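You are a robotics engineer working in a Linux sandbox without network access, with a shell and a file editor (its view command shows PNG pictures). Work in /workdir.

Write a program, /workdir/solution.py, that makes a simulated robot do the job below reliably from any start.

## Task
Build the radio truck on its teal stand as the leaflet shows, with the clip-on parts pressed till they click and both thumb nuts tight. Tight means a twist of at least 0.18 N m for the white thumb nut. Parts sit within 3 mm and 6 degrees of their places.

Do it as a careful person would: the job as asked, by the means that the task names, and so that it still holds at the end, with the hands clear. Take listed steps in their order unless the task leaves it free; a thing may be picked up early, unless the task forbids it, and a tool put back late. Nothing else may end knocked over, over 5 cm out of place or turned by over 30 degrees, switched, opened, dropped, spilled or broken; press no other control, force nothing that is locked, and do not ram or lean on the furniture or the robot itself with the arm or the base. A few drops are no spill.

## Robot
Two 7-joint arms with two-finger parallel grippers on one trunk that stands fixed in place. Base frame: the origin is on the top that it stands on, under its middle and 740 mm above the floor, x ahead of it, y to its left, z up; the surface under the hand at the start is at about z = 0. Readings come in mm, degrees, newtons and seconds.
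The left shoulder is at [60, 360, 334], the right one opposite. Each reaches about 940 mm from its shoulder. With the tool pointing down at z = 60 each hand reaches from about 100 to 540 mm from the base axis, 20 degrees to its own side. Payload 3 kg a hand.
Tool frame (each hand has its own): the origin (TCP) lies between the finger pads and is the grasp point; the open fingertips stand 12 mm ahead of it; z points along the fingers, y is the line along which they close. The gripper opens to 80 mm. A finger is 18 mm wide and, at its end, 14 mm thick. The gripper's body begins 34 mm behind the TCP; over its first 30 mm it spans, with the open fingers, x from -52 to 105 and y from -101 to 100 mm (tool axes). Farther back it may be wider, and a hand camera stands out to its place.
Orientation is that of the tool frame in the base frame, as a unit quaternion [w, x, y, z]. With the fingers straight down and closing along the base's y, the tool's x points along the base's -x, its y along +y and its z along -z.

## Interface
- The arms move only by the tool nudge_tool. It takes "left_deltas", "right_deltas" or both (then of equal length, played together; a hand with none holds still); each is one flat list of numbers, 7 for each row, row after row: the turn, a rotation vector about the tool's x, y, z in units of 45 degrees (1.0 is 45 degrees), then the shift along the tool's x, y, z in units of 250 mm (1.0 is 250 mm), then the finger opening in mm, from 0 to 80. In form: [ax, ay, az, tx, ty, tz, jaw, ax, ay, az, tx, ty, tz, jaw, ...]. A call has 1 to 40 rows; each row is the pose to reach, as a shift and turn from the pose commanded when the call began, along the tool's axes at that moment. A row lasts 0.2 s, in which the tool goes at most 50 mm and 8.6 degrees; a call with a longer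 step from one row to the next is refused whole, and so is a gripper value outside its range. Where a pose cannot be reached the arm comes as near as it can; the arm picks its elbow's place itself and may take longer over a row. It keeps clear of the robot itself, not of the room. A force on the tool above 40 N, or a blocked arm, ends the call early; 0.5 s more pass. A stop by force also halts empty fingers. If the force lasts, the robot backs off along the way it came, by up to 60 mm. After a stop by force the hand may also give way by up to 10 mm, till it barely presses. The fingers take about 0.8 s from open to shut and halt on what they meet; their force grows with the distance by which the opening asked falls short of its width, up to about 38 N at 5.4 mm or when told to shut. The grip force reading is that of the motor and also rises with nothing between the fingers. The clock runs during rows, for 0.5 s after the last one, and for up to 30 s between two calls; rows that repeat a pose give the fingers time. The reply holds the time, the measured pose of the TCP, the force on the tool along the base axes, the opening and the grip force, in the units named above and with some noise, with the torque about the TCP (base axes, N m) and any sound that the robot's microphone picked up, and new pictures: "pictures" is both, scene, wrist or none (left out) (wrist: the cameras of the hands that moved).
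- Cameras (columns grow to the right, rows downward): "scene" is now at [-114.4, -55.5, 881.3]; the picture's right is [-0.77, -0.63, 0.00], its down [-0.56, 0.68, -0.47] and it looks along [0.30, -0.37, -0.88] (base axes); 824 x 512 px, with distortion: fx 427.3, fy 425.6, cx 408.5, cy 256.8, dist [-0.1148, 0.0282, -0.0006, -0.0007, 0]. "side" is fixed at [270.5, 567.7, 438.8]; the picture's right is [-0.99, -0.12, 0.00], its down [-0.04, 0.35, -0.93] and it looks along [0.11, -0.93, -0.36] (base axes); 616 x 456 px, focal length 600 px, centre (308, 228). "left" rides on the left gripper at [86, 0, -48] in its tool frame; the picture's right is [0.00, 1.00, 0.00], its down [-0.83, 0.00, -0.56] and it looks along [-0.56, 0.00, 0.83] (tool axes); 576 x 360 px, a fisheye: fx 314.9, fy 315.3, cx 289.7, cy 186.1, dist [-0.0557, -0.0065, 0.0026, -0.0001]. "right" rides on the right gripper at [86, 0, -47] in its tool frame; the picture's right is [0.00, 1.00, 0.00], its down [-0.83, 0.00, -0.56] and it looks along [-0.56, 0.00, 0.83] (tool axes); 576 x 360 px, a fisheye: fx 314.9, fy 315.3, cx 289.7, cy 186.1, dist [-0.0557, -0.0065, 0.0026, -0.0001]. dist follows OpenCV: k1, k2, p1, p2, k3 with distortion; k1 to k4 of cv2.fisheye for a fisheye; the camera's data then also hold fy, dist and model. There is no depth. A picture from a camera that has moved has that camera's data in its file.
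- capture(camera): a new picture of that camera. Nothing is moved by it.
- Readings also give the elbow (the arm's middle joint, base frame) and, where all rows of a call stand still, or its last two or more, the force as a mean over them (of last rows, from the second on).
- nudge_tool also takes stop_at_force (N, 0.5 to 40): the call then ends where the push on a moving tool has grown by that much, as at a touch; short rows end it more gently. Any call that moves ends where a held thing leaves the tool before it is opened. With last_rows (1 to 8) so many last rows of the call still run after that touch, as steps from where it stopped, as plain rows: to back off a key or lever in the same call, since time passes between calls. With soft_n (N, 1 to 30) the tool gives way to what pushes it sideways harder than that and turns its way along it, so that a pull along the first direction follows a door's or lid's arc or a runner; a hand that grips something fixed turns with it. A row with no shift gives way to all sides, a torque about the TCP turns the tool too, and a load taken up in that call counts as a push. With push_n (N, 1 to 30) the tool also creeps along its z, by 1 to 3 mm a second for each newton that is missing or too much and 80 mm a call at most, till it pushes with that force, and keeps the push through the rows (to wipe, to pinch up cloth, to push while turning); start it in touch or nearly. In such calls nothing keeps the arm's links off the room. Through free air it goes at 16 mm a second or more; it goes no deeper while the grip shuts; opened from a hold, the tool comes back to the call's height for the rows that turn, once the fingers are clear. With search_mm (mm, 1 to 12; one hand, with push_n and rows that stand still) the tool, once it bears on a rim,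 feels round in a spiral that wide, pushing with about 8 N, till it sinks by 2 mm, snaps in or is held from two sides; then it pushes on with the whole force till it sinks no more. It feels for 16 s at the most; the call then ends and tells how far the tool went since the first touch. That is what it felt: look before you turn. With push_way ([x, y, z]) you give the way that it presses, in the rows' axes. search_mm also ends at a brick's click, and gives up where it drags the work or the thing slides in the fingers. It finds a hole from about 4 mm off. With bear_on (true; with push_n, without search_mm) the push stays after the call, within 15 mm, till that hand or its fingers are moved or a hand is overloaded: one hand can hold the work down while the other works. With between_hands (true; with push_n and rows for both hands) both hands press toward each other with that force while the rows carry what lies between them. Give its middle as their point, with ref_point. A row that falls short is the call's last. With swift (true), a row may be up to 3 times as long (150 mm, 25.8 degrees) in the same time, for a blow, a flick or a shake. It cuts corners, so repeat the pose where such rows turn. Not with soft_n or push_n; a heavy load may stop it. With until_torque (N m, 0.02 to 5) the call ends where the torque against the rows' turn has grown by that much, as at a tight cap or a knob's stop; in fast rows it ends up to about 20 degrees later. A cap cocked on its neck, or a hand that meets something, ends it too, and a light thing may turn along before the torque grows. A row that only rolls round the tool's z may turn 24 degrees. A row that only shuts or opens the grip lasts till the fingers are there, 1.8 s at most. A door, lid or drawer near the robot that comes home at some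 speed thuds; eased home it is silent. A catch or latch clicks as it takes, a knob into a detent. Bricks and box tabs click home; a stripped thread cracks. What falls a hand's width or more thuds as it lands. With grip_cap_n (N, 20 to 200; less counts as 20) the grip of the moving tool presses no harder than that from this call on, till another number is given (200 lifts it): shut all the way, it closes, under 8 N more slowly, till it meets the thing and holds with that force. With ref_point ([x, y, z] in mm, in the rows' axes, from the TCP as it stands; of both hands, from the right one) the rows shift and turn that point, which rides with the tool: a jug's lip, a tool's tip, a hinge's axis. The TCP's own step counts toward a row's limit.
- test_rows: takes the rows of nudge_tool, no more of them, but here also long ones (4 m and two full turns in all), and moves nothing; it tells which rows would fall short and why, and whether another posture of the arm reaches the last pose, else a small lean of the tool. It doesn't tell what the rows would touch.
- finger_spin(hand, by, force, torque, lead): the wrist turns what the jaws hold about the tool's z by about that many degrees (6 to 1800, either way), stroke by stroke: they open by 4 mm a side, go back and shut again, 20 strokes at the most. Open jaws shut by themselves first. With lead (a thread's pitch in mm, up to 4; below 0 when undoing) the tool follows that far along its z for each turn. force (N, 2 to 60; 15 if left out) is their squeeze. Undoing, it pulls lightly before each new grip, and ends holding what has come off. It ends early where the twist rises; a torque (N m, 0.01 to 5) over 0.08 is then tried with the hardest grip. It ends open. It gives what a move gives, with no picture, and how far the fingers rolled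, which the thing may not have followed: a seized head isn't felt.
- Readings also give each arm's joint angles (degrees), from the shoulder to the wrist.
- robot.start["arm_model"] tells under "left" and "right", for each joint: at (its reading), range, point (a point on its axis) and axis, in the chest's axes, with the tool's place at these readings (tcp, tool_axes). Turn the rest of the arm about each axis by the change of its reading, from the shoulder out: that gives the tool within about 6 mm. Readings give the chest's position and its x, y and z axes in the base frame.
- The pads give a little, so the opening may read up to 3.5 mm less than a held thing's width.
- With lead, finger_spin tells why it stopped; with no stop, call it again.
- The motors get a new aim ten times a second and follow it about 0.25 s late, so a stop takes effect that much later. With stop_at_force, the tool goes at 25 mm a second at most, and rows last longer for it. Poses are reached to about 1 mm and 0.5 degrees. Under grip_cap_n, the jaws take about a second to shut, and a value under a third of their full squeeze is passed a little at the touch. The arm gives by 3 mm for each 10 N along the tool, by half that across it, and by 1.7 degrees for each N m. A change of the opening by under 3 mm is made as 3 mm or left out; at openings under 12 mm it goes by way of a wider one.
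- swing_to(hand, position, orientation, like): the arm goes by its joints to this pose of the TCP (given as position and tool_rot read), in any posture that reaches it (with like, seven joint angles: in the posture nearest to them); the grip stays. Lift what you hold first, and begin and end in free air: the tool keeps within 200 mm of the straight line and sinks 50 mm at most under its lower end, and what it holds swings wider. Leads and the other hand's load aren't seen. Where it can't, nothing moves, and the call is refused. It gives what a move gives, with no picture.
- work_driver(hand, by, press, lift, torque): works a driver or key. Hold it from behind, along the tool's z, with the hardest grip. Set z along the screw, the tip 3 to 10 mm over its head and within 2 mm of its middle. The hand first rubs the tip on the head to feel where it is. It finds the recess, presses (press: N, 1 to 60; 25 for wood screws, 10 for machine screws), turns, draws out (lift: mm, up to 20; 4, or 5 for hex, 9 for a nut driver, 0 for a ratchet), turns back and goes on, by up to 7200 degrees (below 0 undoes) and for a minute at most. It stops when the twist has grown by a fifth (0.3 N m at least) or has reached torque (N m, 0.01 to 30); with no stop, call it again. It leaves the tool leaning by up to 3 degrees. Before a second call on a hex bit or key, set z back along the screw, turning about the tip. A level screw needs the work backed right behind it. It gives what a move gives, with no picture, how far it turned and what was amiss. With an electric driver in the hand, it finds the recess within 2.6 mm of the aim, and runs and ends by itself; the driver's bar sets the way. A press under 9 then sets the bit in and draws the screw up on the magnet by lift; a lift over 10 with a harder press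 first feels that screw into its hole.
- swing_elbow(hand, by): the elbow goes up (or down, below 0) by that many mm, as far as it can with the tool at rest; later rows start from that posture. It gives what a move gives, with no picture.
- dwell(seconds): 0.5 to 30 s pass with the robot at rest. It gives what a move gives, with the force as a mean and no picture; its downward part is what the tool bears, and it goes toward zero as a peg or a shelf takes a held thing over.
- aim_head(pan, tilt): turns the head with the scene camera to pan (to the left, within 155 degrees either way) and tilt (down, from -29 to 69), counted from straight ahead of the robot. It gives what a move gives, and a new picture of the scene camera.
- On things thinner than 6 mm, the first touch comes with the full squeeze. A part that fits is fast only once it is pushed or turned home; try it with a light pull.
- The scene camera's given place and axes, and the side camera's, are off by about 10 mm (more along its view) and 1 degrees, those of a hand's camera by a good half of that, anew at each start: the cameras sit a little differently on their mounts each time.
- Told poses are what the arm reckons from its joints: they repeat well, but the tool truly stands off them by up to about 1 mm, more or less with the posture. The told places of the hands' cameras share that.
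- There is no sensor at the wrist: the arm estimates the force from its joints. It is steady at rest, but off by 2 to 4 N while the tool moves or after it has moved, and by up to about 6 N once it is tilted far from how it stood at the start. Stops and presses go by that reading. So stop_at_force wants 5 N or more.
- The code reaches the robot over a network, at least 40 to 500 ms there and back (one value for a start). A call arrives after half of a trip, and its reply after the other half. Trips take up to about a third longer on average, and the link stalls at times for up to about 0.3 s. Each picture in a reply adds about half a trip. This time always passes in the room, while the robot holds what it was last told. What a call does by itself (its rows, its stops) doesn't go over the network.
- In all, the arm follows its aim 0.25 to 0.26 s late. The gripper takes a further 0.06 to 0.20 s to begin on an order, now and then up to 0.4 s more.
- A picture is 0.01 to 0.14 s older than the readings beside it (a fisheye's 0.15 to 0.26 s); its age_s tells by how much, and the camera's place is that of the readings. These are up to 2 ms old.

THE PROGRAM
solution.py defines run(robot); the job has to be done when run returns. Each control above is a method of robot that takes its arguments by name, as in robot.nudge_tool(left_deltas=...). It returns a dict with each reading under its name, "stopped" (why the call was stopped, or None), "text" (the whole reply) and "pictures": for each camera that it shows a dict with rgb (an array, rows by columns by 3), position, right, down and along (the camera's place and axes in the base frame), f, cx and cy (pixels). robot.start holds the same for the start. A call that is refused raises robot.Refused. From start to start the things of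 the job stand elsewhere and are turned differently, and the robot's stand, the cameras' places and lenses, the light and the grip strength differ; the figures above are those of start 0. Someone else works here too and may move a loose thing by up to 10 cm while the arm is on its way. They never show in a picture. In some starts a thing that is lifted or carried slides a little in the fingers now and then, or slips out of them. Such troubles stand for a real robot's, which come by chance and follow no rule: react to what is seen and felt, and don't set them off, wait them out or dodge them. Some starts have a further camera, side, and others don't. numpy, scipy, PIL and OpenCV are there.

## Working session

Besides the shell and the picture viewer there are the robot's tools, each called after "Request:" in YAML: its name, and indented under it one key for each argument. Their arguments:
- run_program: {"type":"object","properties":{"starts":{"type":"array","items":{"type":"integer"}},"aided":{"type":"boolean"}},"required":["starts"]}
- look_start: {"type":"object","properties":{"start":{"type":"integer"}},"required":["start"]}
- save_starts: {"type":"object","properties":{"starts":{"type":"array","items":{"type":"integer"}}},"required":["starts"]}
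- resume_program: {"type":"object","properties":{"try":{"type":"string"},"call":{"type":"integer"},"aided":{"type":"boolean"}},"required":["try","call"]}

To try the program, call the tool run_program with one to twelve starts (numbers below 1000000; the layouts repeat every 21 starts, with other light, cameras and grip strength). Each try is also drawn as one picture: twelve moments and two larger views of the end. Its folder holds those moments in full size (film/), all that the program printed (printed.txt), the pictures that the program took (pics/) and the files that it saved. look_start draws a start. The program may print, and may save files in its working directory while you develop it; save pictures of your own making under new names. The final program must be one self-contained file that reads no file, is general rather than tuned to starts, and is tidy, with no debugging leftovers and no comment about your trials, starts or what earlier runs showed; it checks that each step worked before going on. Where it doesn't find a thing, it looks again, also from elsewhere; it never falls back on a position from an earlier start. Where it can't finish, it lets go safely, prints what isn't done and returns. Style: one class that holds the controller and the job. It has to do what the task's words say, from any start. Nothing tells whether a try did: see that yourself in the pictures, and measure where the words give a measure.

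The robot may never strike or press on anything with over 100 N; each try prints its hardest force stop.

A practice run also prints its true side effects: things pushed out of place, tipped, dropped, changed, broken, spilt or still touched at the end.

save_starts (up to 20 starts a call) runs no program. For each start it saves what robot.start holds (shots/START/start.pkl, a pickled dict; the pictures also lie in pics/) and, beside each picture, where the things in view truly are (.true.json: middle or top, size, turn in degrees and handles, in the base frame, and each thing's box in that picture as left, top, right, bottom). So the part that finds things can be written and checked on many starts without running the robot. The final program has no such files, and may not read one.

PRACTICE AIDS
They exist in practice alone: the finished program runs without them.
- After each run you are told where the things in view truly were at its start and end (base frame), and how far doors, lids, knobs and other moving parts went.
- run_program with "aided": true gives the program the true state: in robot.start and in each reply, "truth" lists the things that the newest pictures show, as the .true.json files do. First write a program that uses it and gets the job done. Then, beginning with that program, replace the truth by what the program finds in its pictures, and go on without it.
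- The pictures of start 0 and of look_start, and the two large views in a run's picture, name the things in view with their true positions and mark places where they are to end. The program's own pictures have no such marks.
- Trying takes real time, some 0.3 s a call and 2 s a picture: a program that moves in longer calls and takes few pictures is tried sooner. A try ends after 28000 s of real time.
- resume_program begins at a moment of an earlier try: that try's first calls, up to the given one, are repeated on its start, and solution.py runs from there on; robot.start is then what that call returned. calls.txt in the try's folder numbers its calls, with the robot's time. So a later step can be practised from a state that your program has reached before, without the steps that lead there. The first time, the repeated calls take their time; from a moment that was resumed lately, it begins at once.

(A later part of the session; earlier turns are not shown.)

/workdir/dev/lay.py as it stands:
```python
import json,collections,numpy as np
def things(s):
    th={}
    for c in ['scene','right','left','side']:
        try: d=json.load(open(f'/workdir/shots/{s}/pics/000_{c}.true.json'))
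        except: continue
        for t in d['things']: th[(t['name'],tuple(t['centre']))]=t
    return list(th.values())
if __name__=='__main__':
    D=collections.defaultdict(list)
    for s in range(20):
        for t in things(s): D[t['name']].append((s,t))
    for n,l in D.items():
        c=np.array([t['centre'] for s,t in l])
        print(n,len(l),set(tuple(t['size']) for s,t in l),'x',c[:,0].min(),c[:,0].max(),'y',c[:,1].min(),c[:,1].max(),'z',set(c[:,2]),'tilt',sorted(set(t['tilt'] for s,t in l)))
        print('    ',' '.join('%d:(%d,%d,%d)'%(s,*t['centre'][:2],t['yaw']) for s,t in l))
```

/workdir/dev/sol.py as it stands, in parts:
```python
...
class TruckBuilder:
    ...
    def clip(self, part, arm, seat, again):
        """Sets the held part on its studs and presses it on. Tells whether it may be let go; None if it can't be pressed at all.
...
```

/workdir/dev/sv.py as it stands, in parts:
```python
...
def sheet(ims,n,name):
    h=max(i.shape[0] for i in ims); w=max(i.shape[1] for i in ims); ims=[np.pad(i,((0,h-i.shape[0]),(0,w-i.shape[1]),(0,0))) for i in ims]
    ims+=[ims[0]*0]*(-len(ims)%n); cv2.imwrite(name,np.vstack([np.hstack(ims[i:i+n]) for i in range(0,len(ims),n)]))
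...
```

```bash
cd /workdir; cat src/55_find.py src/70_handle.py
```

```text
    # ------------------------------------------------------------ keeping track of the parts

    def open_table(self, chart, border):
        points = np.dstack([chart.grid, np.full(chart.seen.shape, 5)])
        free = depths(self.easel, points.reshape(-1, 3)).min(1).reshape(chart.seen.shape) > 0
        return free & (points[..., 1] > self.wall - 10) & (points[..., 1] < border)

    def listed(self, places, kind, frame):
        """Whether this place of a part is among the (kind, frame) pairs."""
        shape = self.kit[kind]
        return any(each == kind and norm(apply(place - frame, shape.middle)) < 4
                   and min(apart(place, turned)[1] for turned in frame @ shape.symmetries) < 15 for each, place in places)

    def doubt(self, kind, frame, earlier):
        """How much speaks against a find: it reaches into the leaflet, has been looked for there in vain, has another side up
        than before, or the earlier pictures show it there already although no such part lay there."""
        shape = self.kit[kind]
        middle = apply(frame, shape.middle)
        if (depths(self.easel, apply(frame, shape.skin[::3])).min(1) < -4).mean() > 0.15:
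            return 1
        if self.listed(self.phantoms, kind, frame):
            return 0.5
        ups = [part.frame[2, :3] for part in self.parts if part.kind == kind and part.state == "lost" and part.frame is not None]
        turned = 0.12 * all(((frame @ shape.symmetries)[:, 2, :3] @ up).max() < 0.9 for up in ups) - 0.04 if ups else 0
        if any(each is shape and norm(apply(place, shape.middle) - middle) < 25 for each, place in self.first_places):
            return turned
        return turned + max(0, support(best_views(earlier, middle, 4), shape, frame, self.first_places)[0] - 0.12) * 2

    def assign(self, chart, views, border, tumbled, earlier=()):
        """Gives the lost parts the places at which the chart shows them."""
        kinds, allowed = [part.kind for part in self.parts if part.state == "lost"], self.open_table(chart, border)
        for kind, frame in find_parts(chart, views, self.kit, kinds, self.things(), allowed, tumbled,
                                      lambda kind, frame: self.doubt(kind, frame, earlier)):
            part = next(part for part in self.parts if part.kind == kind and part.state == "lost")
            if tumbled:
                self.note("found", kind, merit_of(views, part.shape, frame, self.things()), apply(frame, part.shape.middle), frame[2, :3])
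            part.frame, part.state = frame, "loose"
            part.views = best_views(views, apply(frame, part.shape.middle), 5)
        self.sort_axles()

    def sort_axles(self):
        """Swaps the axles' places if the gear is seen on the one taken for the plain one."""
        geared, plain = axles = [part for part in self.parts if part.kind in AXLES]
        if geared.state == plain.state == "loose":
            frames = [right_way(axle.views, geared.shape, axle.frame, self.things(axle)) for axle in axles]
            gears = [mark_support(axle.views, geared.shape, frame, self.things(axle)) for axle, frame in zip(axles, frames)]
            self.note("gears", gears)
            if gears[1] > gears[0] + 0.2:
                plain.frame, geared.frame = frames
                plain.views, geared.views = geared.views, plain.views

    def take_stock(self):
        """Finds the wall, the leaflets and the parts."""
        views = self.look_round()
        x, y = self.stand.frame[:2, 3]
        chart = make_map(views, (-30, y - 620), (x + 340, y + 470))
        self.set_room(find_wall(chart, y - 450) or self.wall, find_easels(chart, x + 150) or [(x + 170, -1500, 1500)], self.border)
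        for step, (kind, carrier, place) in enumerate(STEPS):
            carrier = next(part for part in self.parts + [self.stand] if part.kind == carrier)
            self.parts.append(Record(kind=kind, shape=self.kit[kind], carrier=carrier, seat=shift(*place), step=step,
                                     state="lost", home=False, frame=None, tries=0, vouched=False))
        self.assign(chart, views, self.border - 15, False)
        self.first_views, self.first_places = views, self.things()

    def seek(self, part):
        """Looks for a lost part round where it was last seen, then all over the table. Tells whether it was found."""
        if part.frame is not None and part.carrier.state == "fitted" and apart(part.frame, self.seat_frame(part))[0] < 90:
            self.inspect(part, [])
        whole = np.array([-30, self.wall - 60]), np.array([self.stand.frame[0, 3] + 340, self.border + 220])
        areas = [(*whole, 340), (*whole, 260)]
        if part.frame is not None:
            middle = apply(part.frame, part.shape.middle)[:2]
            areas.insert(0, (middle - 125 - part.shape.radius, middle + 125 + part.shape.radius, 250))
        for low, high, distance in areas:
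            if part.state != "lost":
                break
            cells, views = self.table_cells(low, high), []
            wanted = np.full(len(cells), 3.5)
            for arm in self.by_reach((low + high) / 2):
                if np.maximum(wanted, 0).sum() > 0.3 * len(cells):
                    views += self.survey(arm, cells, wanted, distance)
            self.review(views)
            self.assign(make_map(views, low, high, self.truck()), views, self.border + 220, True,
                        self.first_views if distance != 260 and part.frame is not None else ())
            self.note("seek", part.kind, len(views), [each.kind for each in self.parts if each.state == "lost"])
            if part.state == "loose" and part.kind in STUBBY:
                part.views = self.look_closely(part) or part.views
                part.frame = best_pose(part.views, part.shape, part.frame, self.things(part))
                self.note("pose", len(part.views), apply(part.frame, part.shape.middle), part.frame[2, :3])
        if part.state == "lost":
            self.phantoms = [(kind, frame) for kind, frame in self.phantoms if kind != part.kind]
        return part.state != "lost"

    def review(self, views):
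        """Counts those loose parts as lost that the pictures should show and do not."""
        for part in self.parts:
            near = part.state == "loose" and best_views(views, apply(part.frame, part.shape.middle), 4)
            if near and support(near, part.shape, part.frame, self.things(part))[1] > 60:
                merit = merit_of(near, part.shape, settle(near, part.shape, part.frame, self.things(part)), self.things(part))
                if merit < 0.5:
                    self.note("review", part.kind, merit)
                if merit < 0.28:
                    part.state = "lost"

    def check_place(self, part, views):
        """Refits a loose part to new pictures. Tells whether it still lies about where it was thought to; else it is lost.

        A single picture has to show it well if it was just put there, and counts for nothing against a place found twice."""
        others, single = self.things(part), len(views) == 1
        least = (0.5 if single and not part.views else 0.4) - 0.1 * bool(part.shape.gleam)
        if support(views, part.shape, part.frame, others)[1] < 15:
            return True
        frame = pin_down(views, part.shape, part.frame, others, 6, 0.04)
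        merit = merit_of(views, part.shape, frame, others)
        if merit_of(part.views, part.shape, frame, others) > merit_of(part.views, part.shape, part.frame, others) - 0.25:
            views = part.views[-6:] + views
            frame = pin_down(views, part.shape, frame, others, 1.5, 0.02)
        self.note("place", part.kind, merit, untwist(inv(part.frame) @ frame), len(views))
        if merit < least and not (single and self.listed(self.missed, part.kind, part.frame)):
            part.state = "lost"
            (self.missed if single else self.phantoms).append((part.kind, part.frame))
            return False
        frame = right_way(views, part.shape, frame, others, part.frame[2, :3])
        part.frame, part.views = min(frame @ part.shape.symmetries, key=lambda each: apart(each, part.frame)[1]), views
        return True

    def check_grip(self, arm, knocked=False):
        """Takes a picture, and follows the held part if it has slid in the fingers, by its weight or by a knock."""
        part, view = arm.load, self.look(arm)
        slide = track(view, part.marks, 30 if knocked else 5, self.truck())
        if not np.allclose(slide, np.eye(4)):
            self.note("SLID", untwist(slide)[[0, 2, 4]])
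        part.grip = part.grip @ inv(slide)
        part.marks = imprint(view, part.shape, view.tool @ inv(part.grip), self.truck())
        view.blockers.append((part.shape, view.tool @ inv(part.grip)))
        return view

    def locate(self, part, views):
        """The frame of the part's carrier as the pictures show it and all that is clipped to it, and how sure that is."""
        carrier = part.carrier
        group = [carrier] + [each for each in self.parts if each.home and each.carrier is carrier and each.kind in CLIPPED]
        members = [(each.shape, each.seat if each is not carrier else np.eye(4)) for each in group]
        frame, sure = pin_group(views, members, shift(*np.mean([view.offset for view in views], 0)) @ carrier.frame, self.things(*group))
        self.note("carrier", untwist(inv(carrier.frame) @ frame), sure, support(views, carrier.shape, frame, self.things(carrier))[1])
        return frame, sure

    def sight(self, part, arm, views):
        """The seat to aim at: its place from the pictures, its height as known. None if the truck seems to be gone.

        Also follows the truck's play on the stand's pins, and the arm's own offset."""
        carrier, (frame, sure) = part.carrier, self.locate(part, views)
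        if sure > 0.3:
            arm.offset = (arm.offset + (frame - carrier.frame)[:3, 3] * [1, 1, 0]) / 2
        if sure > 0.3 and carrier.kind in ("chassis", "body"):
            turning = self.stand.frame @ turn("z", 0.3 * untwist(inv(carrier.frame) @ frame)[5]) @ inv(self.stand.frame)
            for each in self.parts:
                each.frame = turning @ each.frame if each.state == "fitted" else each.frame
        share, count = support(views, carrier.shape, frame, self.things(carrier))
        if max(share, sure) < 0.17 and count > 200 and part.step and not part.vouched:
            self.suspect = part
            return None
        return shift(z=self.seat_frame(part)[2, 3] - (frame @ part.seat)[2, 3]) @ frame @ part.seat

    def check_truck(self):
        """Looks whether the truck still stands as it should. If not, its chassis is to be fitted again, with what is clipped to it."""
        chassis, part, self.suspect = self.parts[0], self.suspect, None
        self.inspect(chassis, [])
        part.vouched = chassis.home
        for each in self.parts[1:] if not chassis.home else ():
            if each.state == "fitted":
                each.home = each.home and each.kind in CLIPPED
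                each.state = "riding" if each.home else "lost"

    def tipped(self, part, seat, view):
        """Whether the picture shows the truck tipped over the stand's edge toward the held part's seat."""
        correction, scores = seat @ inv(self.seat_frame(part)), []
        view.blockers.append((part.shape, view.tool @ inv(part.grip)))
        angles = np.array([angle for angle in np.arange(-7.5, 8, 0.5) if angle * part.seat[0, 3] >= 0])
        for angle in angles:
            edge = self.stand.frame @ shift(42 * np.sign(angle), 0, 33)
            truck = [(shape, correction @ edge @ turn("y", angle) @ inv(edge) @ frame) for shape, frame in self.truck()]
            scores.append(sum(np.prod(support([view], *member, truck[:index] + truck[index + 1:], 0.4))
                              for index, member in enumerate(truck)))
        self.note("tipped", np.round(scores[::2]).astype(int).tolist())
        return np.max(scores, where=abs(angles) > 1.7, initial=0) > 1.2 * np.max(scores, where=abs(angles) < 1.2, initial=0) + 10

    def inspect(self, part, views):
        """Makes sure that a part is on its seat, from more sides if these pictures leave doubt.

        If it is not, it counts as loose where it is seen, or as lost; if the truck is not seen either, that is to be checked."""
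        others, slack, sure = self.things(part), 8 if part.kind == "nut" else 5.5 if part.kind in CLIPPED else 3.5, 1
        for closely in (False, True):
            views = self.look_closely(part) if closely else views
            if not views:
                continue
            place, sure = self.locate(part, views)
            seat = place @ part.seat
            frame, merit = find_near(views, part.shape, seat, others)
            play = np.clip(untwist(inv(seat) @ frame), -1.5, 1.5) * [1, 1, 0, 0, 0, 1] * (part.kind != "battery")
            out = depths(part.shape, apply(inv(seat @ twist(play)) @ frame, part.shape.corners)).min(1).max()
            self.note("inspect", part.kind, out, merit, untwist(inv(seat) @ frame))
            if out < slack and merit > (0.3 if closely else 0.4):
                part.frame, part.state = self.seat_frame(part), "fitted"
                part.home = part.home or part.kind not in CLIPPED + ("nut",)
                return
            part.frame, part.state, part.views = frame, "loose" if merit > 0.45 else "lost", views
        part.home = False
        if sure < 0.12 and part.step and not part.vouched:
            self.suspect = part

    # ------------------------------------------------------------ taking and leaving parts

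    def still_fits(self, part, plan, goal):
        """Whether the planned way down still serves if it leads to this goal."""
        change = max(np.divide(apart(plan.pick.goal, goal), (4, 12)))
        relief = make_relief(self.things(part), self.fixtures, goal[None, :2, 3], plan.pick.slant)
        return change < 1 or (change < 3 and np.isfinite(room_costs(relief, goal, plan.width, [(plan.gap, 1, 0)])[0]))

    def take(self, part, plan):
        """Looks at the part again, grips it as planned and lifts it. Tells whether it hangs in the hand."""
        arm, opening = plan.arm, plan.width + 2 * plan.gap
        part.frame = plan.start
        if not self.hover(arm, plan.pick):
            return False
        arm.jaw = opening
        for height, options in ((40, {}), (0, {"stop_at_force": 12})):
            view = self.look(arm)
            framed = in_picture(view, project(view, apply(part.frame, part.shape.middle[None])), 30).all()
            if (framed or not height) and not self.check_place(part, [view]):
                return False
            goal = part.frame @ plan.hold
            if not self.still_fits(part, plan, goal):
                self.note("replan", apart(plan.pick.goal, goal))
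                return False
            if not self.glide(arm, shift(*height * arm.slant, height) @ goal, rest=2, **options):
                return self.shun(arm, plan.pick)
        width = self.set_jaw(arm, 0)
        miss = untwist(inv(goal) @ self.tool(arm))
        self.note("shut", width, plan.width, self.state[arm.name + "_grasp_force"], miss)
        if not -2 < plan.width - width < (24 if part.kind in AXLES else 4):
            self.set_jaw(arm, opening)
            part.views = []
            if width < 2:
                part.state = "lost"
                self.phantoms.append((part.kind, part.frame))
            else:
                self.check_place(part, self.look_closely(part))
            return self.shun(arm, plan.pick)
        part.grip, part.width = plan.hold @ twist(miss * [1, 0, 1, 0, 1, 0]), plan.width
        part.state, part.home, part.squeezed, arm.load = "held", False, width, part
        part.gripped = self.look(arm)
        part.marks = imprint(part.gripped, part.shape, arm.aim @ inv(part.grip), self.truck())
        plan.pick.goal = self.draw_out(arm) @ goal
        plan.start = plan.pick.goal @ inv(plan.hold)
        self.retreat(arm)
        return True

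    def draw_out(self, arm):
        """If the part just gripped lies on the table under the truck, draws it out by the shortest way. Gives that shift."""
        part, spot = arm.load, arm.aim[None, :2, 3]
        points = apply(inv(part.grip), thinned_points(part.shape.skin, 4))
        steps = np.array([shift(x, y, 2) for x in range(-72, 73, 6) for y in range(-72, 73, 6)])
        if apply(arm.aim, points)[:, 2].min() < 10:
            spots, finger = np.vstack([spot - part.shape.radius, spot + part.shape.radius]), FINGER + [0, part.width / 2, 0]
            under = headroom(make_relief(self.truck(), self.easel, spots), steps @ arm.aim, points, 3) < -1
            if under[len(steps) // 2]:
                points = np.vstack([points, finger, finger * [1, -1, 1]])
                hemmed = headroom(make_relief(self.things(), self.fixtures, spots), steps @ arm.aim, points, 3) < -1
                step = steps[np.argmin(norm(steps[:, :2, 3], axis=1) + 200 * under + 30 * hemmed)]
                self.note("draw out", step[:2, 3])
                self.glide(arm, shift(z=2) @ arm.aim)
                self.glide(arm, shift(*step[:2, 3]) @ arm.aim, pace=8, stop_at_force=12)
        return shift(*arm.aim[:2, 3] - spot[0])

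    def let_go(self, arm, slack, state, frame):
        part, arm.load = arm.load, None
        part.frame, part.state, part.views = frame, state, []
        for opening in np.r_[np.arange(self.state[arm.name + "_gripper_width"] + 6, part.width + 1, 4), part.width + 2 * slack]:
            self.set_jaw(arm, opening)
        if state == "fitted":
            self.step_clear(arm, part)
        self.retreat(arm)

    def step_clear(self, arm, part):
        """Slides the open fingers along the part just let go and opens them further, if that takes them away from
        what else is near; even a light rub would lift the truck with them."""
        lengths, widths, here = np.array([[0], [2], [-2], [4], [-4]]), arm.jaw + np.array([0, 6]), part.frame @ part.grip
        steps = np.array([[shift(*length * unit(np.cross(here[:3, 1], [0, 0, 1])))] * 2 for length in lengths])
        costs = abs(lengths) / 6 + [0, -0.2 if arm.jaw < min(part.width + 6, 74) else np.inf]
        for things, margins in ((self.things(part), (4, 3, 2, 1, 0)), (self.things(), (0,))):
            relief = make_relief(things, self.fixtures, here[None, :2, 3])
            costs = costs + room_costs(relief, steps @ here, widths, [(0, margin, -margin) for margin in margins])[0]
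        step, wider = np.unravel_index(costs.argmin(), costs.shape)
        self.note("clear", lengths[step, 0], wider, costs.ravel())
        if step:
            self.glide(arm, steps[step, 0] @ arm.aim, pace=2)
        if wider:
            self.set_jaw(arm, widths[1])

    def set_down(self, arm, goal):
        """Lowers the held part till it bears on the table, at the goal at the latest. Tells whether the arm reaches so far."""
        self.glide(arm, shift(*25 * arm.slant, 25) @ goal, stop_at_force=20)
        self.glide(arm, shift(z=-0.5) @ goal, rest=2, stop_at_force=9)
        return bool(self.state["stopped"]) or self.tool(arm)[2, 3] < goal[2, 3] + 6

    def put_back(self, plan):
        """Returns the held part to where it was taken from or, if no way leads there, puts it down."""
        arm = plan.arm
        self.note("put back")
        if any(self.hover(arm, plan.pick) for _ in range(3)):
            return self.let_go(arm, plan.gap, "loose" if self.set_down(arm, plan.pick.goal) else "lost", plan.start)
        return self.put_down(arm)

    def put_down(self, arm):
        """Leaves the held part on whatever lies under the hand."""
        frame, arm.top = arm.aim @ inv(arm.load.grip), arm.aim[2, 3]
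        self.glide(arm, shift(z=-apply(frame, arm.load.shape.corners)[:, 2].min()) @ arm.aim, pace=10, stop_at_force=8)
        self.let_go(arm, 4, "lost", arm.aim @ inv(arm.load.grip))

    def carry(self, plan, strictly=False):
        """Brings the held part over its planned place and gives a picture from there.

        Puts it back if that fails, if it has slid far or, strictly, if it has moved in a way that can't be followed."""
        arm, part, grip = plan.arm, plan.arm.load, plan.arm.load.grip
        if self.hover(arm, plan.place):
            view = self.check_grip(arm)
            distance, angle = apart(part.grip, plan.hold)
            sagged = strictly and np.allclose(grip, part.grip) and sameness(part.gripped, view, part.shape, grip) < 0.18
            self.note("same", part.kind, sameness(part.gripped, view, part.shape, grip), "SAGGED" * bool(sagged))
            if distance < 8 and angle < 12 and not sagged and (part.kind in AXLES or abs(view.opening - part.squeezed) < 2.5):
                return view
        self.shun(arm, plan.pick)
        return self.put_back(plan)

    def drag(self, part, plan):
        """Pinches the part or rests on it, and draws it along the table. It may turn or lag, so it then counts as lost."""
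        arm = plan.arm
        if self.hover(arm, plan) and self.check_place(part, [self.look(arm)]) and self.reach_down(plan, plan.goal):
            self.sink(arm, shift(z=0 if plan.pinches else -4) @ plan.goal)
            start = shift(*give(arm.aim, 0 if plan.pinches else 5)) @ arm.aim
            arm.jaw = 0 if plan.pinches else arm.jaw
            self.glide(arm, start, rest=1)
            self.note("drag", part.kind, plan.step[:2, 3], self.force(arm))
            self.glide(arm, plan.step @ start, pace=5, stop_at_force=20)
            self.note("dragged", arm.aim[:3, 3] - start[:3, 3], self.force(arm))
            part.frame, part.state = shift(*(arm.aim - start)[:2, 3]) @ part.frame, "lost"
            if plan.pinches:
                self.set_jaw(arm, plan.opening)
        self.retreat(arm)

    def move(self, part, plan):
        """Sets the part down elsewhere. One that was turned over may have toppled, so it then counts as lost."""
        if not (self.take(part, plan) and self.carry(plan)):
            return
        if self.set_down(plan.arm, plan.target @ part.grip):
            turned = plan.rest[2, :3] @ plan.start[2, :3] < 0.9
            self.let_go(plan.arm, plan.slack, "lost" if turned else "loose", plan.rest)
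        else:
            self.shun(plan.arm, plan.place)
            self.put_back(plan)
```

View /workdir/runs/078_start151/film.png

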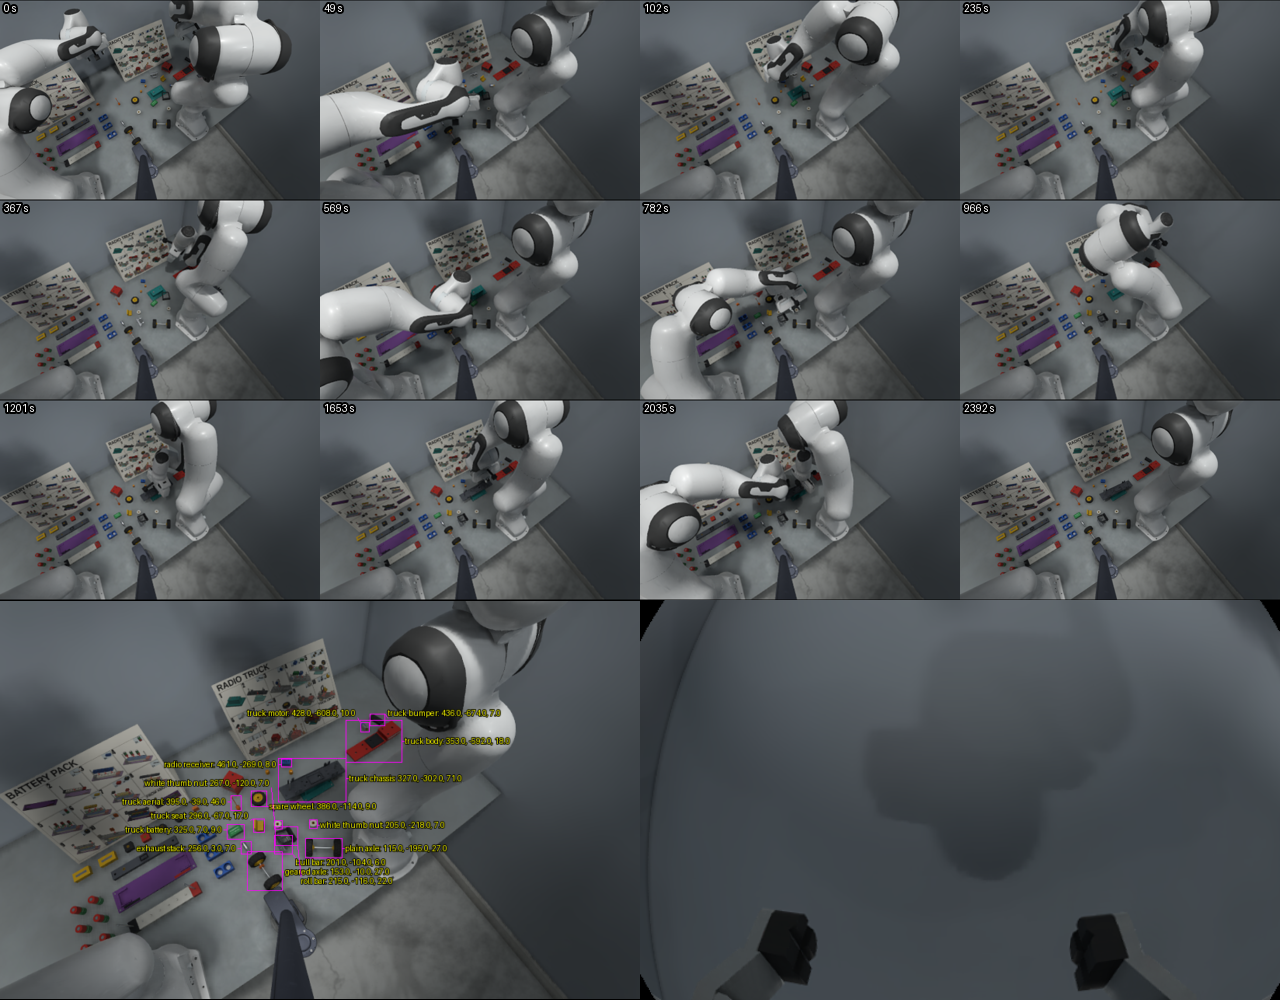

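```bash
cd /workdir; cat runs/078_start151/printed.txt | cut -c1-250; ls runs/078_start151/pics | wc -l; ls runs/078_start151/pics | grep png | tr '\n' ' ' | cut -c1-6000; cat dev/show4.py; cat dev/off.py; sed -n 1,197p src/20_parts.py
```

```text
Not fitted: chassis, motor, battery, receiver, geared axle, plain axle, bumper, bull bar, body, spare wheel, nut, nut, roll bar, seat, exhaust, aerial, cab, beacon, beacon
540
000_left.png 000_right.png 000_scene.png 000_side.png 008_left.png 012_left.png 015_left.png 019_left.png 023_left.png 027_left.png 030_left.png 032_left.png 035_left.png 037_left.png 040_left.png 042_left.png 045_left.png 047_left.png 051_left.png 055_left.png 059_left.png 067_right.png 071_right.png 075_right.png 079_right.png 082_right.png 086_right.png 091_right.png 095_right.png 098_right.png 1020_right.png 102_right.png 1042_left.png 1044_left.png 1046_left.png 1048_left.png 1055_right.png 1057_right.png 1059_right.png 105_right.png 1063_right.png 1065_right.png 1068_right.png 1072_right.png 1074_right.png 1076_right.png 1084_right.png 1086_right.png 1088_right.png 1090_right.png 1093_right.png 1097_right.png 1099_right.png 109_right.png 1101_right.png 1105_right.png 1107_right.png 1111_right.png 1115_right.png 1117_right.png 1119_right.png 111_right.png 1127_right.png 1129_right.png 1131_right.png 1133_right.png 1135_right.png 1139_right.png 1141_right.png 1143_right.png 1147_right.png 1149_right.png 114_right.png 1152_right.png 1156_right.png 1158_right.png 1160_right.png 1168_right.png 116_right.png 1170_right.png 1173_right.png 1175_right.png 1177_right.png 119_right.png 121_right.png 123_right.png 126_right.png 128_right.png 130_right.png 134_right.png 137_right.png 139_right.png 142_right.png 148_right.png 156_right.png 158_right.png 162_right.png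 167_right.png 176_right.png 179_right.png 182_right.png 190_right.png 199_right.png 201_right.png 204_right.png 212_right.png 224_left.png 226_left.png 230_left.png 236_left.png 248_right.png 251_right.png 254_right.png 277_left.png 279_left.png 282_left.png 290_left.png 297_left.png 299_left.png 301_left.png 303_left.png 306_left.png 308_left.png 310_left.png 312_left.png 314_left.png 316_left.png 318_left.png 320_left.png 324_left.png 329_right.png 331_right.png 335_right.png 341_left.png 343_left.png 346_left.png 351_left.png 359_left.png 361_left.png 367_right.png 369_right.png 371_right.png 373_right.png 375_right.png 377_right.png 380_right.png 382_right.png 385_right.png 387_right.png 390_right.png 392_right.png 395_right.png 397_right.png 403_left.png 405_left.png 408_left.png 412_left.png 424_right.png 426_right.png 428_right.png 434_right.png 436_right.png 440_right.png 447_right.png 449_right.png 451_right.png 459_right.png 468_right.png 476_right.png 493_right.png 495_right.png 497_right.png 503_right.png 505_right.png 508_right.png 533_right.png 535_right.png 537_right.png 544_right.png 546_right.png 549_right.png 556_right.png 558_right.png 560_right.png 568_right.png 577_right.png 585_right.png 602_right.png 604_right.png 606_right.png 612_right.png 614_right.png 617_right.png 624_right.png 626_right.png 628_right.png 637_right.png 645_right.png 653_right.png 669_right.png 671_right.png 673_right.png 678_right.png 680_right.png 683_right.png 688_right.png 690_right.png 692_right.png 702_right.png 708_left.png 710_left.png 712_left.png 714_left.png 718_left.png 720_left.png 722_left.png 726_left.png 728_left.png 731_left.png 735_left.png 737_left.png 739_left.png 748_left.png 756_left.png 764_left.png 775_left.png 777_left.png 779_left.png 783_left.png 786_left.png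 789_left.png 793_left.png 795_left.png 797_left.png 805_left.png 813_left.png 821_left.png 836_right.png 838_right.png 840_right.png 844_right.png 846_right.png 849_right.png 853_right.png 855_right.png 857_right.png 866_right.png 874_right.png 882_right.png 893_right.png 895_right.png 897_right.png 901_right.png 904_right.png 907_right.png 911_right.png 913_right.png 915_right.png 923_right.png 925_right.png 927_right.png 929_right.png 931_right.png 934_right.png 936_right.png 939_right.png 946_right.png 948_right.png 950_right.png 985_right.png 
"show4.py RUN n,n,.. : whole wrist pictures with overlays -> m1.png"
import sys,cv2,numpy as np,os
from wrap import *
from sv import sheet
run=sys.argv[1]; vs=views_of(run); SH={}; ims=[]
for n in map(int,sys.argv[2].split(',')):
    v=dress(min(vs,key=lambda v:abs(v.n-n))); im=np.clip(255*(v.rgb[...,::-1]/np.percentile(v.rgb,99))**0.7,0,255).astype(np.uint8).copy()
    th=[(SH.get(k) or SH.setdefault(k,make_shape(SOLIDS[k])),T,st,k) for k,T,st in v.things]
    for s,T,st,k in th if len(sys.argv)<4 else []:
        if norm(T[:3,3]-v.tool[:3,3])>330: continue
        for p in project(v,seen_edges(v,s,T,[(a,b) for a,b,_,_ in th if b is not T and norm(b[:3,3]-T[:3,3])<150],200)[0]): cv2.circle(im,(int(p[0]),int(p[1])),0,(0,255,0) if st=='held' else (255,0,255),-1)
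    cv2.putText(im,str(v.n),(3,14),0,0.5,(0,255,255),1); ims.append(im)
sheet(ims,min(int(os.environ.get('C',3)),len(ims)),'/workdir/m1.png')
from wrap import *
from fake import Fake
def offline(run,n,start=None):
    d=glob.glob(f'/workdir/runs/{run}*')[0]; b=Dev(Fake((start if start is not None else int(d.split('start')[-1]))%21)); b.load(run,n); b.loud=True
    for a in b.arms: b.robot.q[a.name]=PARK.copy()
    b.state.update(b.robot.reply()); return b
def why(b,part,targets,around=None,there=None,lean=180,tag=''):
    h=b.holds[part.kind]; starts=part.frame@part.shape.symmetries; picks,places=starts[:,None]@h.frames,targets[:40,None]@h.frames
    ex=np.where(-places[...,2,2]<np.cos(np.radians(lean)),np.inf,0)
    bd=h.costs+least_costs(h,starts,0,75)+least_costs(h,targets,0,min(lean,75)); g=np.flatnonzero(np.isfinite(bd))
    sp=lambda F:np.vstack([F[:,:2,3]-part.shape.radius-30,F[:,:2,3]+part.shape.radius+30])
    A=make_relief(b.things(part) if around is None else around,b.fixtures,sp(starts)); B=make_relief(b.things(part) if there is None else there,b.fixtures,sp(targets))
    g=np.random.default_rng(0).permutation(g)[:max(60,2400//len(picks))]
    t,_=room_costs(A,picks[:,g],h.widths[g],TAKING); l,_=room_costs(B,places[:,g],h.widths[g],LEAVING); f=np.array([hold_fits(h,i) for i in g])
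    ft,fl=np.isfinite(t).any(0)&f,np.isfinite(l).any(0)&f; s=''
    for a in b.arms:
        s+=' %s pick %d place %d'%(a.name,sum(b.approach(a,picks[:,g[i]],t[:,i],(part.shape,inv(h.frames[g[i]])),PARK) is not None for i in np.flatnonzero(ft)[:20]),sum(b.approach(a,places[:,g[i]],l[:,i],(part.shape,inv(h.frames[g[i]])),PARK) is not None for i in np.flatnonzero(fl)[:20]))
    print(tag,part.kind,part.frame[:3,3].round(),'n',len(g),'take',ft.sum(),'leave',fl.sum(),'all',(ft&fl).sum(),s,flush=True)

# ---------------------------------------------------------------- the kit (x to the truck's front, z up)

BOTH = (-1, 1)


def stud(x, y, z):
    return peg(x, y, z, z + 3.6, 2.9, "stud")


def hoop(x, y, z0, z1, radius, colour):
    """Two legs and a top bar with rounded corners."""
    solids = [rod((x, 4 - y, z1), (x, y - 4, z1), radius, colour)]
    for s in BOTH:
        solids += [peg(x, s * y, z0, z1 - 4, radius, colour),
                   rod((x, s * (y + 0.2), z1 - 4.8), (x, s * (y - 4.8), z1 + 0.2), radius, colour)]
    return solids


def sockets(y):
    return [peg(0, s * y, -0.1, 1, 3.1, "hole") for s in BOTH]


def stand_solids():
    return ([box(-59.7, 59.7, -39.8, 39.8, 0, 5.6, "teal"), box(-41.7, 41.7, -18.8, 18.8, 5.6, 33, "teal"),
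             peg(-25, 0, 33, 39.8, 4.9, "metal"), peg(25, 0, 33, 39.8, 2.9, "metal")]
            + [peg(s * 53, t * 33, 5.6, 6.6, 2.7, "metal") for s in BOTH for t in BOTH])


def chassis_solids():
    solids = [box(-117.9, 117.9, -25.9, 25.9, 0, 8, "grey"), peg(-25, 0, -0.1, 8.1, 5.3, "hole"),
              peg(25, 0, -0.1, 8.1, 3.3, "hole")]
    for s in BOTH:
        solids += [peg(s * 90, 0, 8, 64.5, 2.9, "metal"), stud(-57.6, s * 7, 8), stud(37, s * 9, 8),
                   box(-60, 60, s * 23.1, s * 25.9, 8, 12, "grey"), box(-36, 16.5, s * 14.3, s * 17, 8, 13, "grey"),
                   box(s * 23.8 - 9.7, s * 26.3 - 9.7, -17, 17, 8, 13, "grey")]
        for t in BOTH:
            solids += [stud(s * 110, t * 12, 8)]
            solids += [box(s * 72 + u * 3.4, s * 72 + u * 12, t * 23.1, t * 25.9, 8, 27.8, "grey") for u in BOTH]
    return solids


def body_solids():
    solids = [box(-115.6, 113.4, -27.7, 27.7, 5, 13.8, "red"), box(-30.8, 32.8, -23.6, 23.6, 13.8, 15.5, "black"),
              box(41, 113.4, -27.7, 27.7, 13.8, 31, "red"), peg(-90, 0, 0, 13.9, 3.6, "hole"),
              peg(90, 0, 0, 31.1, 3.6, "hole")]
    for s in BOTH:
        solids += [stud(-48, s * 12, 13.8), stud(-9.6, s * 9, 15.5), stud(53.2, s * 16, 31)]
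    return solids


def axle_solids(geared):
    solids = [disc(-27, 27, 0, 3, "metal")] + [disc(14.4, 19.2, 0, 8.5, "orange")] * geared
    for s in BOTH:
        solids += [disc(s * 35, s * 51.2, 0, 27.6, "black"), disc(s * 32.1, s * 35, 0, 23.9, "black", 27.6),
                   disc(s * 51.2, s * 54, 0, 27.6, "black", 23.9), disc(s * 31.8, s * 54.3, 0, 16.9, "yellow"),
                   disc(s * 26.8, s * 32, 0, 3.2, "yellow", 9.2)]
    return solids


SOLIDS = {
    "stand": stand_solids(),
    "chassis": chassis_solids(),
    "motor": [box(-8.8, 8.8, -13, 13, 0, 4.8, "metal"), disc(-7.8, 11.6, 11.2, 8.4, "metal"),
              disc(-12.8, -7.8, 11.2, 8.4, "blue"), disc(12.4, 19.6, 11.2, 5.4, "brass")],
    "battery": [box(-22.6, 22.6, -13.1, 13.1, 0.4, 16.2, "green")],
    "receiver": [box(-10.8, 10.8, -15.8, 15.8, 0, 16, "blue")]
                + [box(-7.2, 7.2, y - 1.1, y + 1.1, 15, 16.2, "hole") for y in (-9, -3, 3, 9)] + sockets(9),
    "geared axle": axle_solids(True),
    "plain axle": axle_solids(False),
    "bumper": [box(-8, 8, -26, 26, 0, 12, "black"), box(-16.3, -8, -28.8, 28.8, 0, 12.6, "black")]
              + [box(-16.7, -15, s * 15.7, s * 26.3, 2.5, 9, "red") for s in BOTH] + sockets(12),
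    "bull bar": [box(-8, 8, -25.9, 25.9, 0, 8, "metal"), box(8, 16.8, -28.6, 28.6, 0, 12.5, "metal")]
                + hoop(12.8, 17.1, 12.5, 35.3, 2.5, "metal") + sockets(12),
    "body": body_solids(),
    "spare wheel": [peg(0, 0, 3, 15, 26.8, "black"), peg(0, 0, 0, 3, 24, "black", 26.8),
                    peg(0, 0, 15, 17.9, 26.8, "black", 24), peg(0, 0, -0.1, 18.1, 16.4, "yellow"),
                    peg(0, 0, -0.2, 18.2, 3.6, "hole")],
    "nut": [peg(0, 0, 0, 13.6, 12.9, "white"), peg(0, 0, -0.1, 13.7, 4.9, "brass"), peg(0, 0, -0.2, 13.8, 3.1, "hole")],
    "roll bar": [box(-8.8, 8.8, -26.8, 26.8, 0, 7.9, "black")] + hoop(0, 22, 7.9, 55, 3.3, "black") + sockets(12),
    "seat": [box(-12.9, 12.9, -16.9, 16.9, 0, 11.6, "yellow"),
             slab([(-12.5, 11.6), (-5, 11.6), (-8.8, 32), (-14.9, 32)], -16.6, 16.6, "yellow")] + sockets(9),
    "exhaust": [peg(0, 0, 0, 26.4, 7, "metal"), peg(0, 0, 26.4, 28.8, 7, "metal", 4.1), peg(0, 0, 28.8, 41.9, 4.1, "metal"),
                peg(0, 0, -0.1, 1, 3.1, "hole")],
    "aerial": [peg(0, 0, 0, 17.4, 6.9, "orange"), peg(0, 0, 17.4, 82.6, 1.3, "orange"), peg(0, 0, 82.6, 91.2, 2.9, "orange")],
    "cab": [slab([(-34.7, 0), (34.7, 0), (34.7, 22.5), (23.2, 48.3), (-34.7, 48.3)], -26.8, 26.8, "red")]
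           + [stud(0, s * 15.8, 48.3) for s in BOTH],
    "beacon": [peg(0, 0, 0, 12, 7.3, "amber"), peg(0, 0, 12, 15.4, 7.3, "amber", 6), peg(0, 0, -0.1, 1, 3.1, "hole")],
}

# Where the polished exhaust mirrors the lights when it lies; its outline is faint, for there it mirrors the table.
GLEAM = [peg(0, 0, 1, 26, 2.3, "white"), peg(0, 0, 29.5, 41, 1.5, "white")]


def spins(axis, count):
    return np.array([turn(axis, 360 * index / count) for index in range(count)])


def flipped(frames, flip):
    return np.concatenate([frames, frames @ flip])


SYMMETRIES = dict.fromkeys(SOLIDS, spins("z", 1))
SYMMETRIES.update(dict.fromkeys(("battery", "receiver", "roll bar"), spins("z", 2)))
SYMMETRIES.update(dict.fromkeys(("exhaust", "aerial", "beacon"), spins("z", 24)))
SYMMETRIES.update({kind: flipped(spins("z", 24), shift(z=height) @ turn("y", 180))
                   for kind, height in (("spare wheel", 17.9), ("nut", 13.6))})
SYMMETRIES.update({"geared axle": spins("y", 24), "plain axle": flipped(spins("y", 24), turn("z", 180))})


def socket_marks(*ys):
    ring = spins("z", 8)[:, :3, 0]
    return [(ring * 1.2 + [0, y, -0.2], ring * 5.4 + [0, y, -0.2], (0, 0, -0.4)) for y in ys]


def patch(xs, ys, z):
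    return np.array([(x, y, z) for x in xs for y in ys], float)


# Parts that look much the same when turned over or round: that turn, and the marks that tell the two ways apart.
# A mark has points on it, points beside it, and their least difference in red over green, blue over green and brightness.
TELLTALES = {
    "battery": (shift(z=16.6) @ turn("x", 180),
                [(patch(range(-14, 15, 2), range(-7, 8), 16.3), patch((-19.5, 19.5), range(-8, 9, 2), 16.3), (0.07, 0, 0))]),
    "receiver": (shift(z=16) @ turn("x", 180),
                 [(patch(range(-5, 6, 2), (-3, 3), 16.3), patch((-5, 0, 5), (-13, 13), 16.3), (0, 0, -0.13))]),
    "bumper": (shift(z=12) @ turn("x", 180), socket_marks(-12, 12)),
    "beacon": (shift(z=15.4) @ turn("x", 180), socket_marks(0)),
    "geared axle": (turn("z", 180), [(*(spins("y", 12)[:, :3, 0] * 8.7 + [0, y, 0] for y in (16.8, 0)), (0.32, 0, 0))]),
}


def hand_solids(opening):
    """The fingers, the gripper's body and its camera in the tool frame."""
    solids = []
    for s in BOTH:
        y0, y1 = s * opening / 2, s * (opening / 2 + 14)
        knuckle = box(-11, 11, y0 + s * 2, y1 + s * 12, -36, -22, "")[0]
        solids += [box(-9, 9, y0, y1, -6, 12, "finger"), (np.vstack([box(-9, 9, y0, y1, -6, -5, "")[0], knuckle]), "finger")]
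    return solids + [slab([(-19, -33), (19, -33), (32, -62), (32, -110), (-32, -110), (-32, -62)], -103, 103, "palm"),
                     box(-53, -28, -16, 16, -83, -41, "palm"), peg(0, 0, -260, -100, 52, "palm"),
                     slab([(71, -64), (92, -44), (113, -65), (92, -85)], -17, 17, "camera"),
                     rod((28, 0, -93), (78, 0, -71), 9, "camera")]


# The edges of a finger's dark pad that the hand's camera sees, in the tool frame with the fingers shut.
PAD_EDGES = np.array([[(8.8, 9.5, -3), (8.8, 9.5, 9)], [(7.3, 9.05, -4.3), (-3, 8.75, -4.4)], [(8.8, 2.3, 10.7), (8.8, 8.3, 10.7)]])


def mount_solids():
    """The fixed parts of the robot: the feet of the arms, and the head's mast with its clamp."""
    solids = [peg(5, 0, 0, 54, 47, ""), peg(5, 0, 54, 86, 43, ""), box(-80, 74, -26, 26, 86, 108, ""),
              rod((-22, 0, 108), (-170, 0, 860), 38, ""), peg(-140, 0, 820, 980, 90, "")]
    for s in BOTH:
        heel = [(x, s * 360 + t * y, z) for t in BOTH for x, y, top in ((62, 96, 12), (-95, 72, 12), (60, 64, 140), (-95, 52, 80))
                for z in (0, top)]
        solids += [peg(60, s * 360, 0, 155, 68, ""), peg(60, s * 360, 140, 290, 62, ""), (np.array(heel, float), "")]
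    return solids


def barred_solids(radius):
    """The space round the arms' feet into which the robot does not let its hands go."""
    rings = [(0, -19), (28, -5), (60, 0), (125, 0), (175, -13), (215, -54)]
    return [(np.vstack([peg(60, s * 360, z, z + 1, radius + less, "")[0] for z, less in rings]), "barred") for s in BOTH]


def backdrop_solids(feet, back):
    """Leaflets that lean back from their feet (x, and the span in y), with their props, and the wall at x = back."""
    return ([slab([(x, 0), (x + 165, 268), (x + 400, 268), (x + 400, 0)], y0, y1, "") for x, y0, y1 in feet]
            + [box(back, back + 900, -2000, 2000, 0, 2000, "")])


# In the leaflet's order: each part, what it goes on, and where on that.
STEPS = (("chassis", "stand", (0, 0, 34)), ("motor", "chassis", (-57.6, 0, 8)), ("battery", "chassis", (-9.7, 0, 8)),
         ("receiver", "chassis", (37, 0, 8)), ("geared axle", "chassis", (-72, 0, 19)), ("plain axle", "chassis", (72, 0, 19)),
         ("bumper", "chassis", (-110, 0, 8)), ("bull bar", "chassis", (110, 0, 8)), ("body", "chassis", (0, 0, 22.6)),
         ("spare wheel", "body", (-90, 0, 13.8)), ("nut", "chassis", (-90, 0, 54.3)), ("nut", "chassis", (90, 0, 53.6)),
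         ("roll bar", "body", (-48, 0, 14.2)), ("seat", "body", (-9.6, 0, 17)), ("exhaust", "body", (53.2, -16, 31.3)),
         ("aerial", "body", (53.2, 16, 31.3)), ("cab", "body", (1, 0, 13.8)), ("beacon", "cab", (0, -15.8, 48.5)),
         ("beacon", "cab", (0, 15.8, 48.5)))
CLIPPED = ("motor", "receiver", "bumper", "bull bar", "roll bar", "seat", "exhaust", "aerial", "cab", "beacon")
# How high a part stands over its seat while it rests on top of the studs.
STUD = 3.7
# The pitch of the posts' thread, and how far above its seat a nut begins on it.
PITCH, THREAD = 1.0, 6.0
# How far above its seat a part first meets what it goes on; studs stand 4 mm high.
ENTRIES = {"chassis": 7, "battery": 6, "geared axle": 12, "plain axle": 12, "body": 37, "spare wheel": 28, "nut": 11}
# How far above its seat the body meets the front post a second time, at the hole in its hood.
LEDGE = 25.5
# Parts that hide their seat from the hand's camera.
HIDING = ("chassis", "body", "spare wheel", "nut", "cab")
# Parts far out on the chassis, which tips off its stand unless its other end is held down while they are pressed.
OUTBOARD = ("motor", "bumper", "bull bar")
# Parts that might fall off if they were let go before they click.
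TOPPLING = ("bull bar", "exhaust", "aerial", "beacon")
# Turns about the upright to try on a part that is held by round legs, between which it can twist unseen.
TWISTS = {"roll bar": (0, 3.2, -3.2)}
```

```bash
cd /workdir; cat > dev/pics.py <<'E'
"pics.py RUN n,n,.. : raw pictures -> m1.png"
import sys,cv2,glob,os,numpy as np
from sv import sheet
ims=[]
for n in sys.argv[2].split(','):
    for f in sorted(glob.glob(f'/workdir/runs/{sys.argv[1]}/pics/{int(n):03d}_*.png')):
        im=cv2.imread(f); im=np.clip(255*(im/np.percentile(im,99.5))**0.7,0,255).astype(np.uint8); im=cv2.resize(im,(576,360))
        cv2.putText(im,n,(3,14),0,0.5,(0,255,255),1); ims.append(im)
sheet(ims,min(int(os.environ.get('C',3)),len(ims)),'/workdir/m1.png')
E
cd dev; ../py pics.py 078_start151 424,428,434,436,440,447,451,459,476,493,503,508; sed -n 415,545p ../runs/078_start151/calls.txt | tr '\n' ';' | cut -c1-4000; ls ../runs/078_start151/; cat ../runs/078_start151/pics/424_right.json
```

```text
415 890.4 s nudge_tool;416 896.1 s nudge_tool;417 897.3 s nudge_tool;418 898.3 s nudge_tool;419 899.3 s nudge_tool;420 900.8 s nudge_tool;421 901.8 s nudge_tool;422 903.8 s swing_to;423 908.0 s nudge_tool;424 910.2 s swing_to;425 914.6 s nudge_tool;426 916.7 s nudge_tool;427 917.9 s nudge_tool;428 919.1 s nudge_tool;429 920.4 s nudge_tool;430 924.5 s swing_to;431 926.4 s swing_to;432 928.5 s swing_to;433 929.8 s nudge_tool;434 930.9 s nudge_tool;435 931.7 s nudge_tool;436 932.8 s nudge_tool;437 933.6 s nudge_tool;438 934.7 s nudge_tool;439 936.0 s nudge_tool;440 937.0 s nudge_tool;441 939.4 s swing_to;442 941.6 s swing_to;443 944.0 s swing_to;444 945.2 s nudge_tool;445 947.1 s nudge_tool;446 948.1 s nudge_tool;447 951.0 s nudge_tool;448 952.8 s nudge_tool;449 953.8 s nudge_tool;450 955.1 s nudge_tool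;451 956.5 s nudge_tool;452 959.5 s swing_to;453 965.5 s nudge_tool;454 968.3 s swing_to;455 969.9 s nudge_tool;456 972.9 s swing_to;457 975.5 s nudge_tool;458 979.1 s swing_to;459 981.2 s swing_to;460 983.2 s swing_to;461 984.5 s swing_to;462 988.9 s nudge_tool;463 991.0 s nudge_tool;464 992.2 s nudge_tool;465 993.4 s nudge_tool;466 995.0 s nudge_tool;467 1005.6 s swing_to;468 1008.2 s swing_to;469 1009.5 s nudge_tool;470 1010.6 s nudge_tool;471 1011.5 s nudge_tool;472 1012.5 s nudge_tool;473 1013.4 s nudge_tool;474 1014.4 s nudge_tool;475 1015.7 s nudge_tool;476 1016.7 s nudge_tool;477 1018.7 s swing_to;478 1020.8 s swing_to;479 1022.7 s swing_to;480 1023.9 s nudge_tool;481 1025.7 s nudge_tool;482 1026.7 s nudge_tool;483 1029.8 s nudge_tool;484 1031.5 s nudge_tool;485 1032.5 s nudge_tool;486 1033.8 s nudge_tool;487 1035.1 s nudge_tool;488 1037.1 s swing_to;489 1038.9 s swing_to;490 1040.4 s swing_to;491 1042.0 s swing_to;492 1043.0 s nudge_tool;493 1045.3 s nudge_tool;494 1046.3 s nudge_tool;495 1048.9 s nudge_tool;496 1049.9 s nudge_tool;497 1052.0 s nudge_tool;498 1053.2 s nudge_tool;499 1058.8 s nudge_tool;500 1060.0 s nudge_tool;501 1065.7 s nudge_tool;502 1066.8 s nudge_tool;503 1067.8 s nudge_tool;504 1068.8 s nudge_tool;505 1071.0 s nudge_tool;506 1072.2 s nudge_tool;507 1077.8 s nudge_tool;508 1079.0 s nudge_tool;509 1084.7 s nudge_tool;510 1085.7 s nudge_tool;511 1086.7 s nudge_tool;512 1087.7 s nudge_tool;513 1090.0 s nudge_tool;514 1091.3 s nudge_tool;515 1096.9 s nudge_tool;516 1097.9 s nudge_tool;517 1103.5 s nudge_tool;518 1104.6 s nudge_tool;519 1105.6 s nudge_tool;520 1106.7 s nudge_tool;521 1108.2 s nudge_tool;522 1109.2 s nudge_tool;523 1110.8 s swing_to;524 1112.6 s swing_to;525 1114.4 s swing_to;526 1116.1 s swing_to;527 1120.5 s nudge_tool;528 1122.6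 s nudge_tool;529 1123.8 s nudge_tool;530 1125.0 s nudge_tool;531 1126.2 s nudge_tool;532 1136.9 s swing_to;533 1139.4 s swing_to;534 1141.9 s swing_to;535 1143.2 s nudge_tool;536 1144.2 s nudge_tool;537 1145.1 s nudge_tool;538 1146.2 s nudge_tool;539 1147.0 s nudge_tool;540 1148.1 s nudge_tool;541 1149.4 s nudge_tool;542 1150.5 s nudge_tool;543 1152.4 s swing_to;544 1154.8 s swing_to;545 1156.7 s swing_to;
calls.txt
film
film.png
pics
printed.txt
solution.py
{"position": [322.5, -222.3, 176.2], "right": [1.0, 0.0073, -0.0015], "down": [0.0072, -0.899, 0.4379], "along": [0.0019, -0.4379, -0.8991], "f": 314.9, "cx": 289.7, "cy": 186.1, "fy": 315.3, "dist": [-0.0557, -0.0065, 0.0026, -0.0001], "model": "fisheye", "age_s": 0.252}
```

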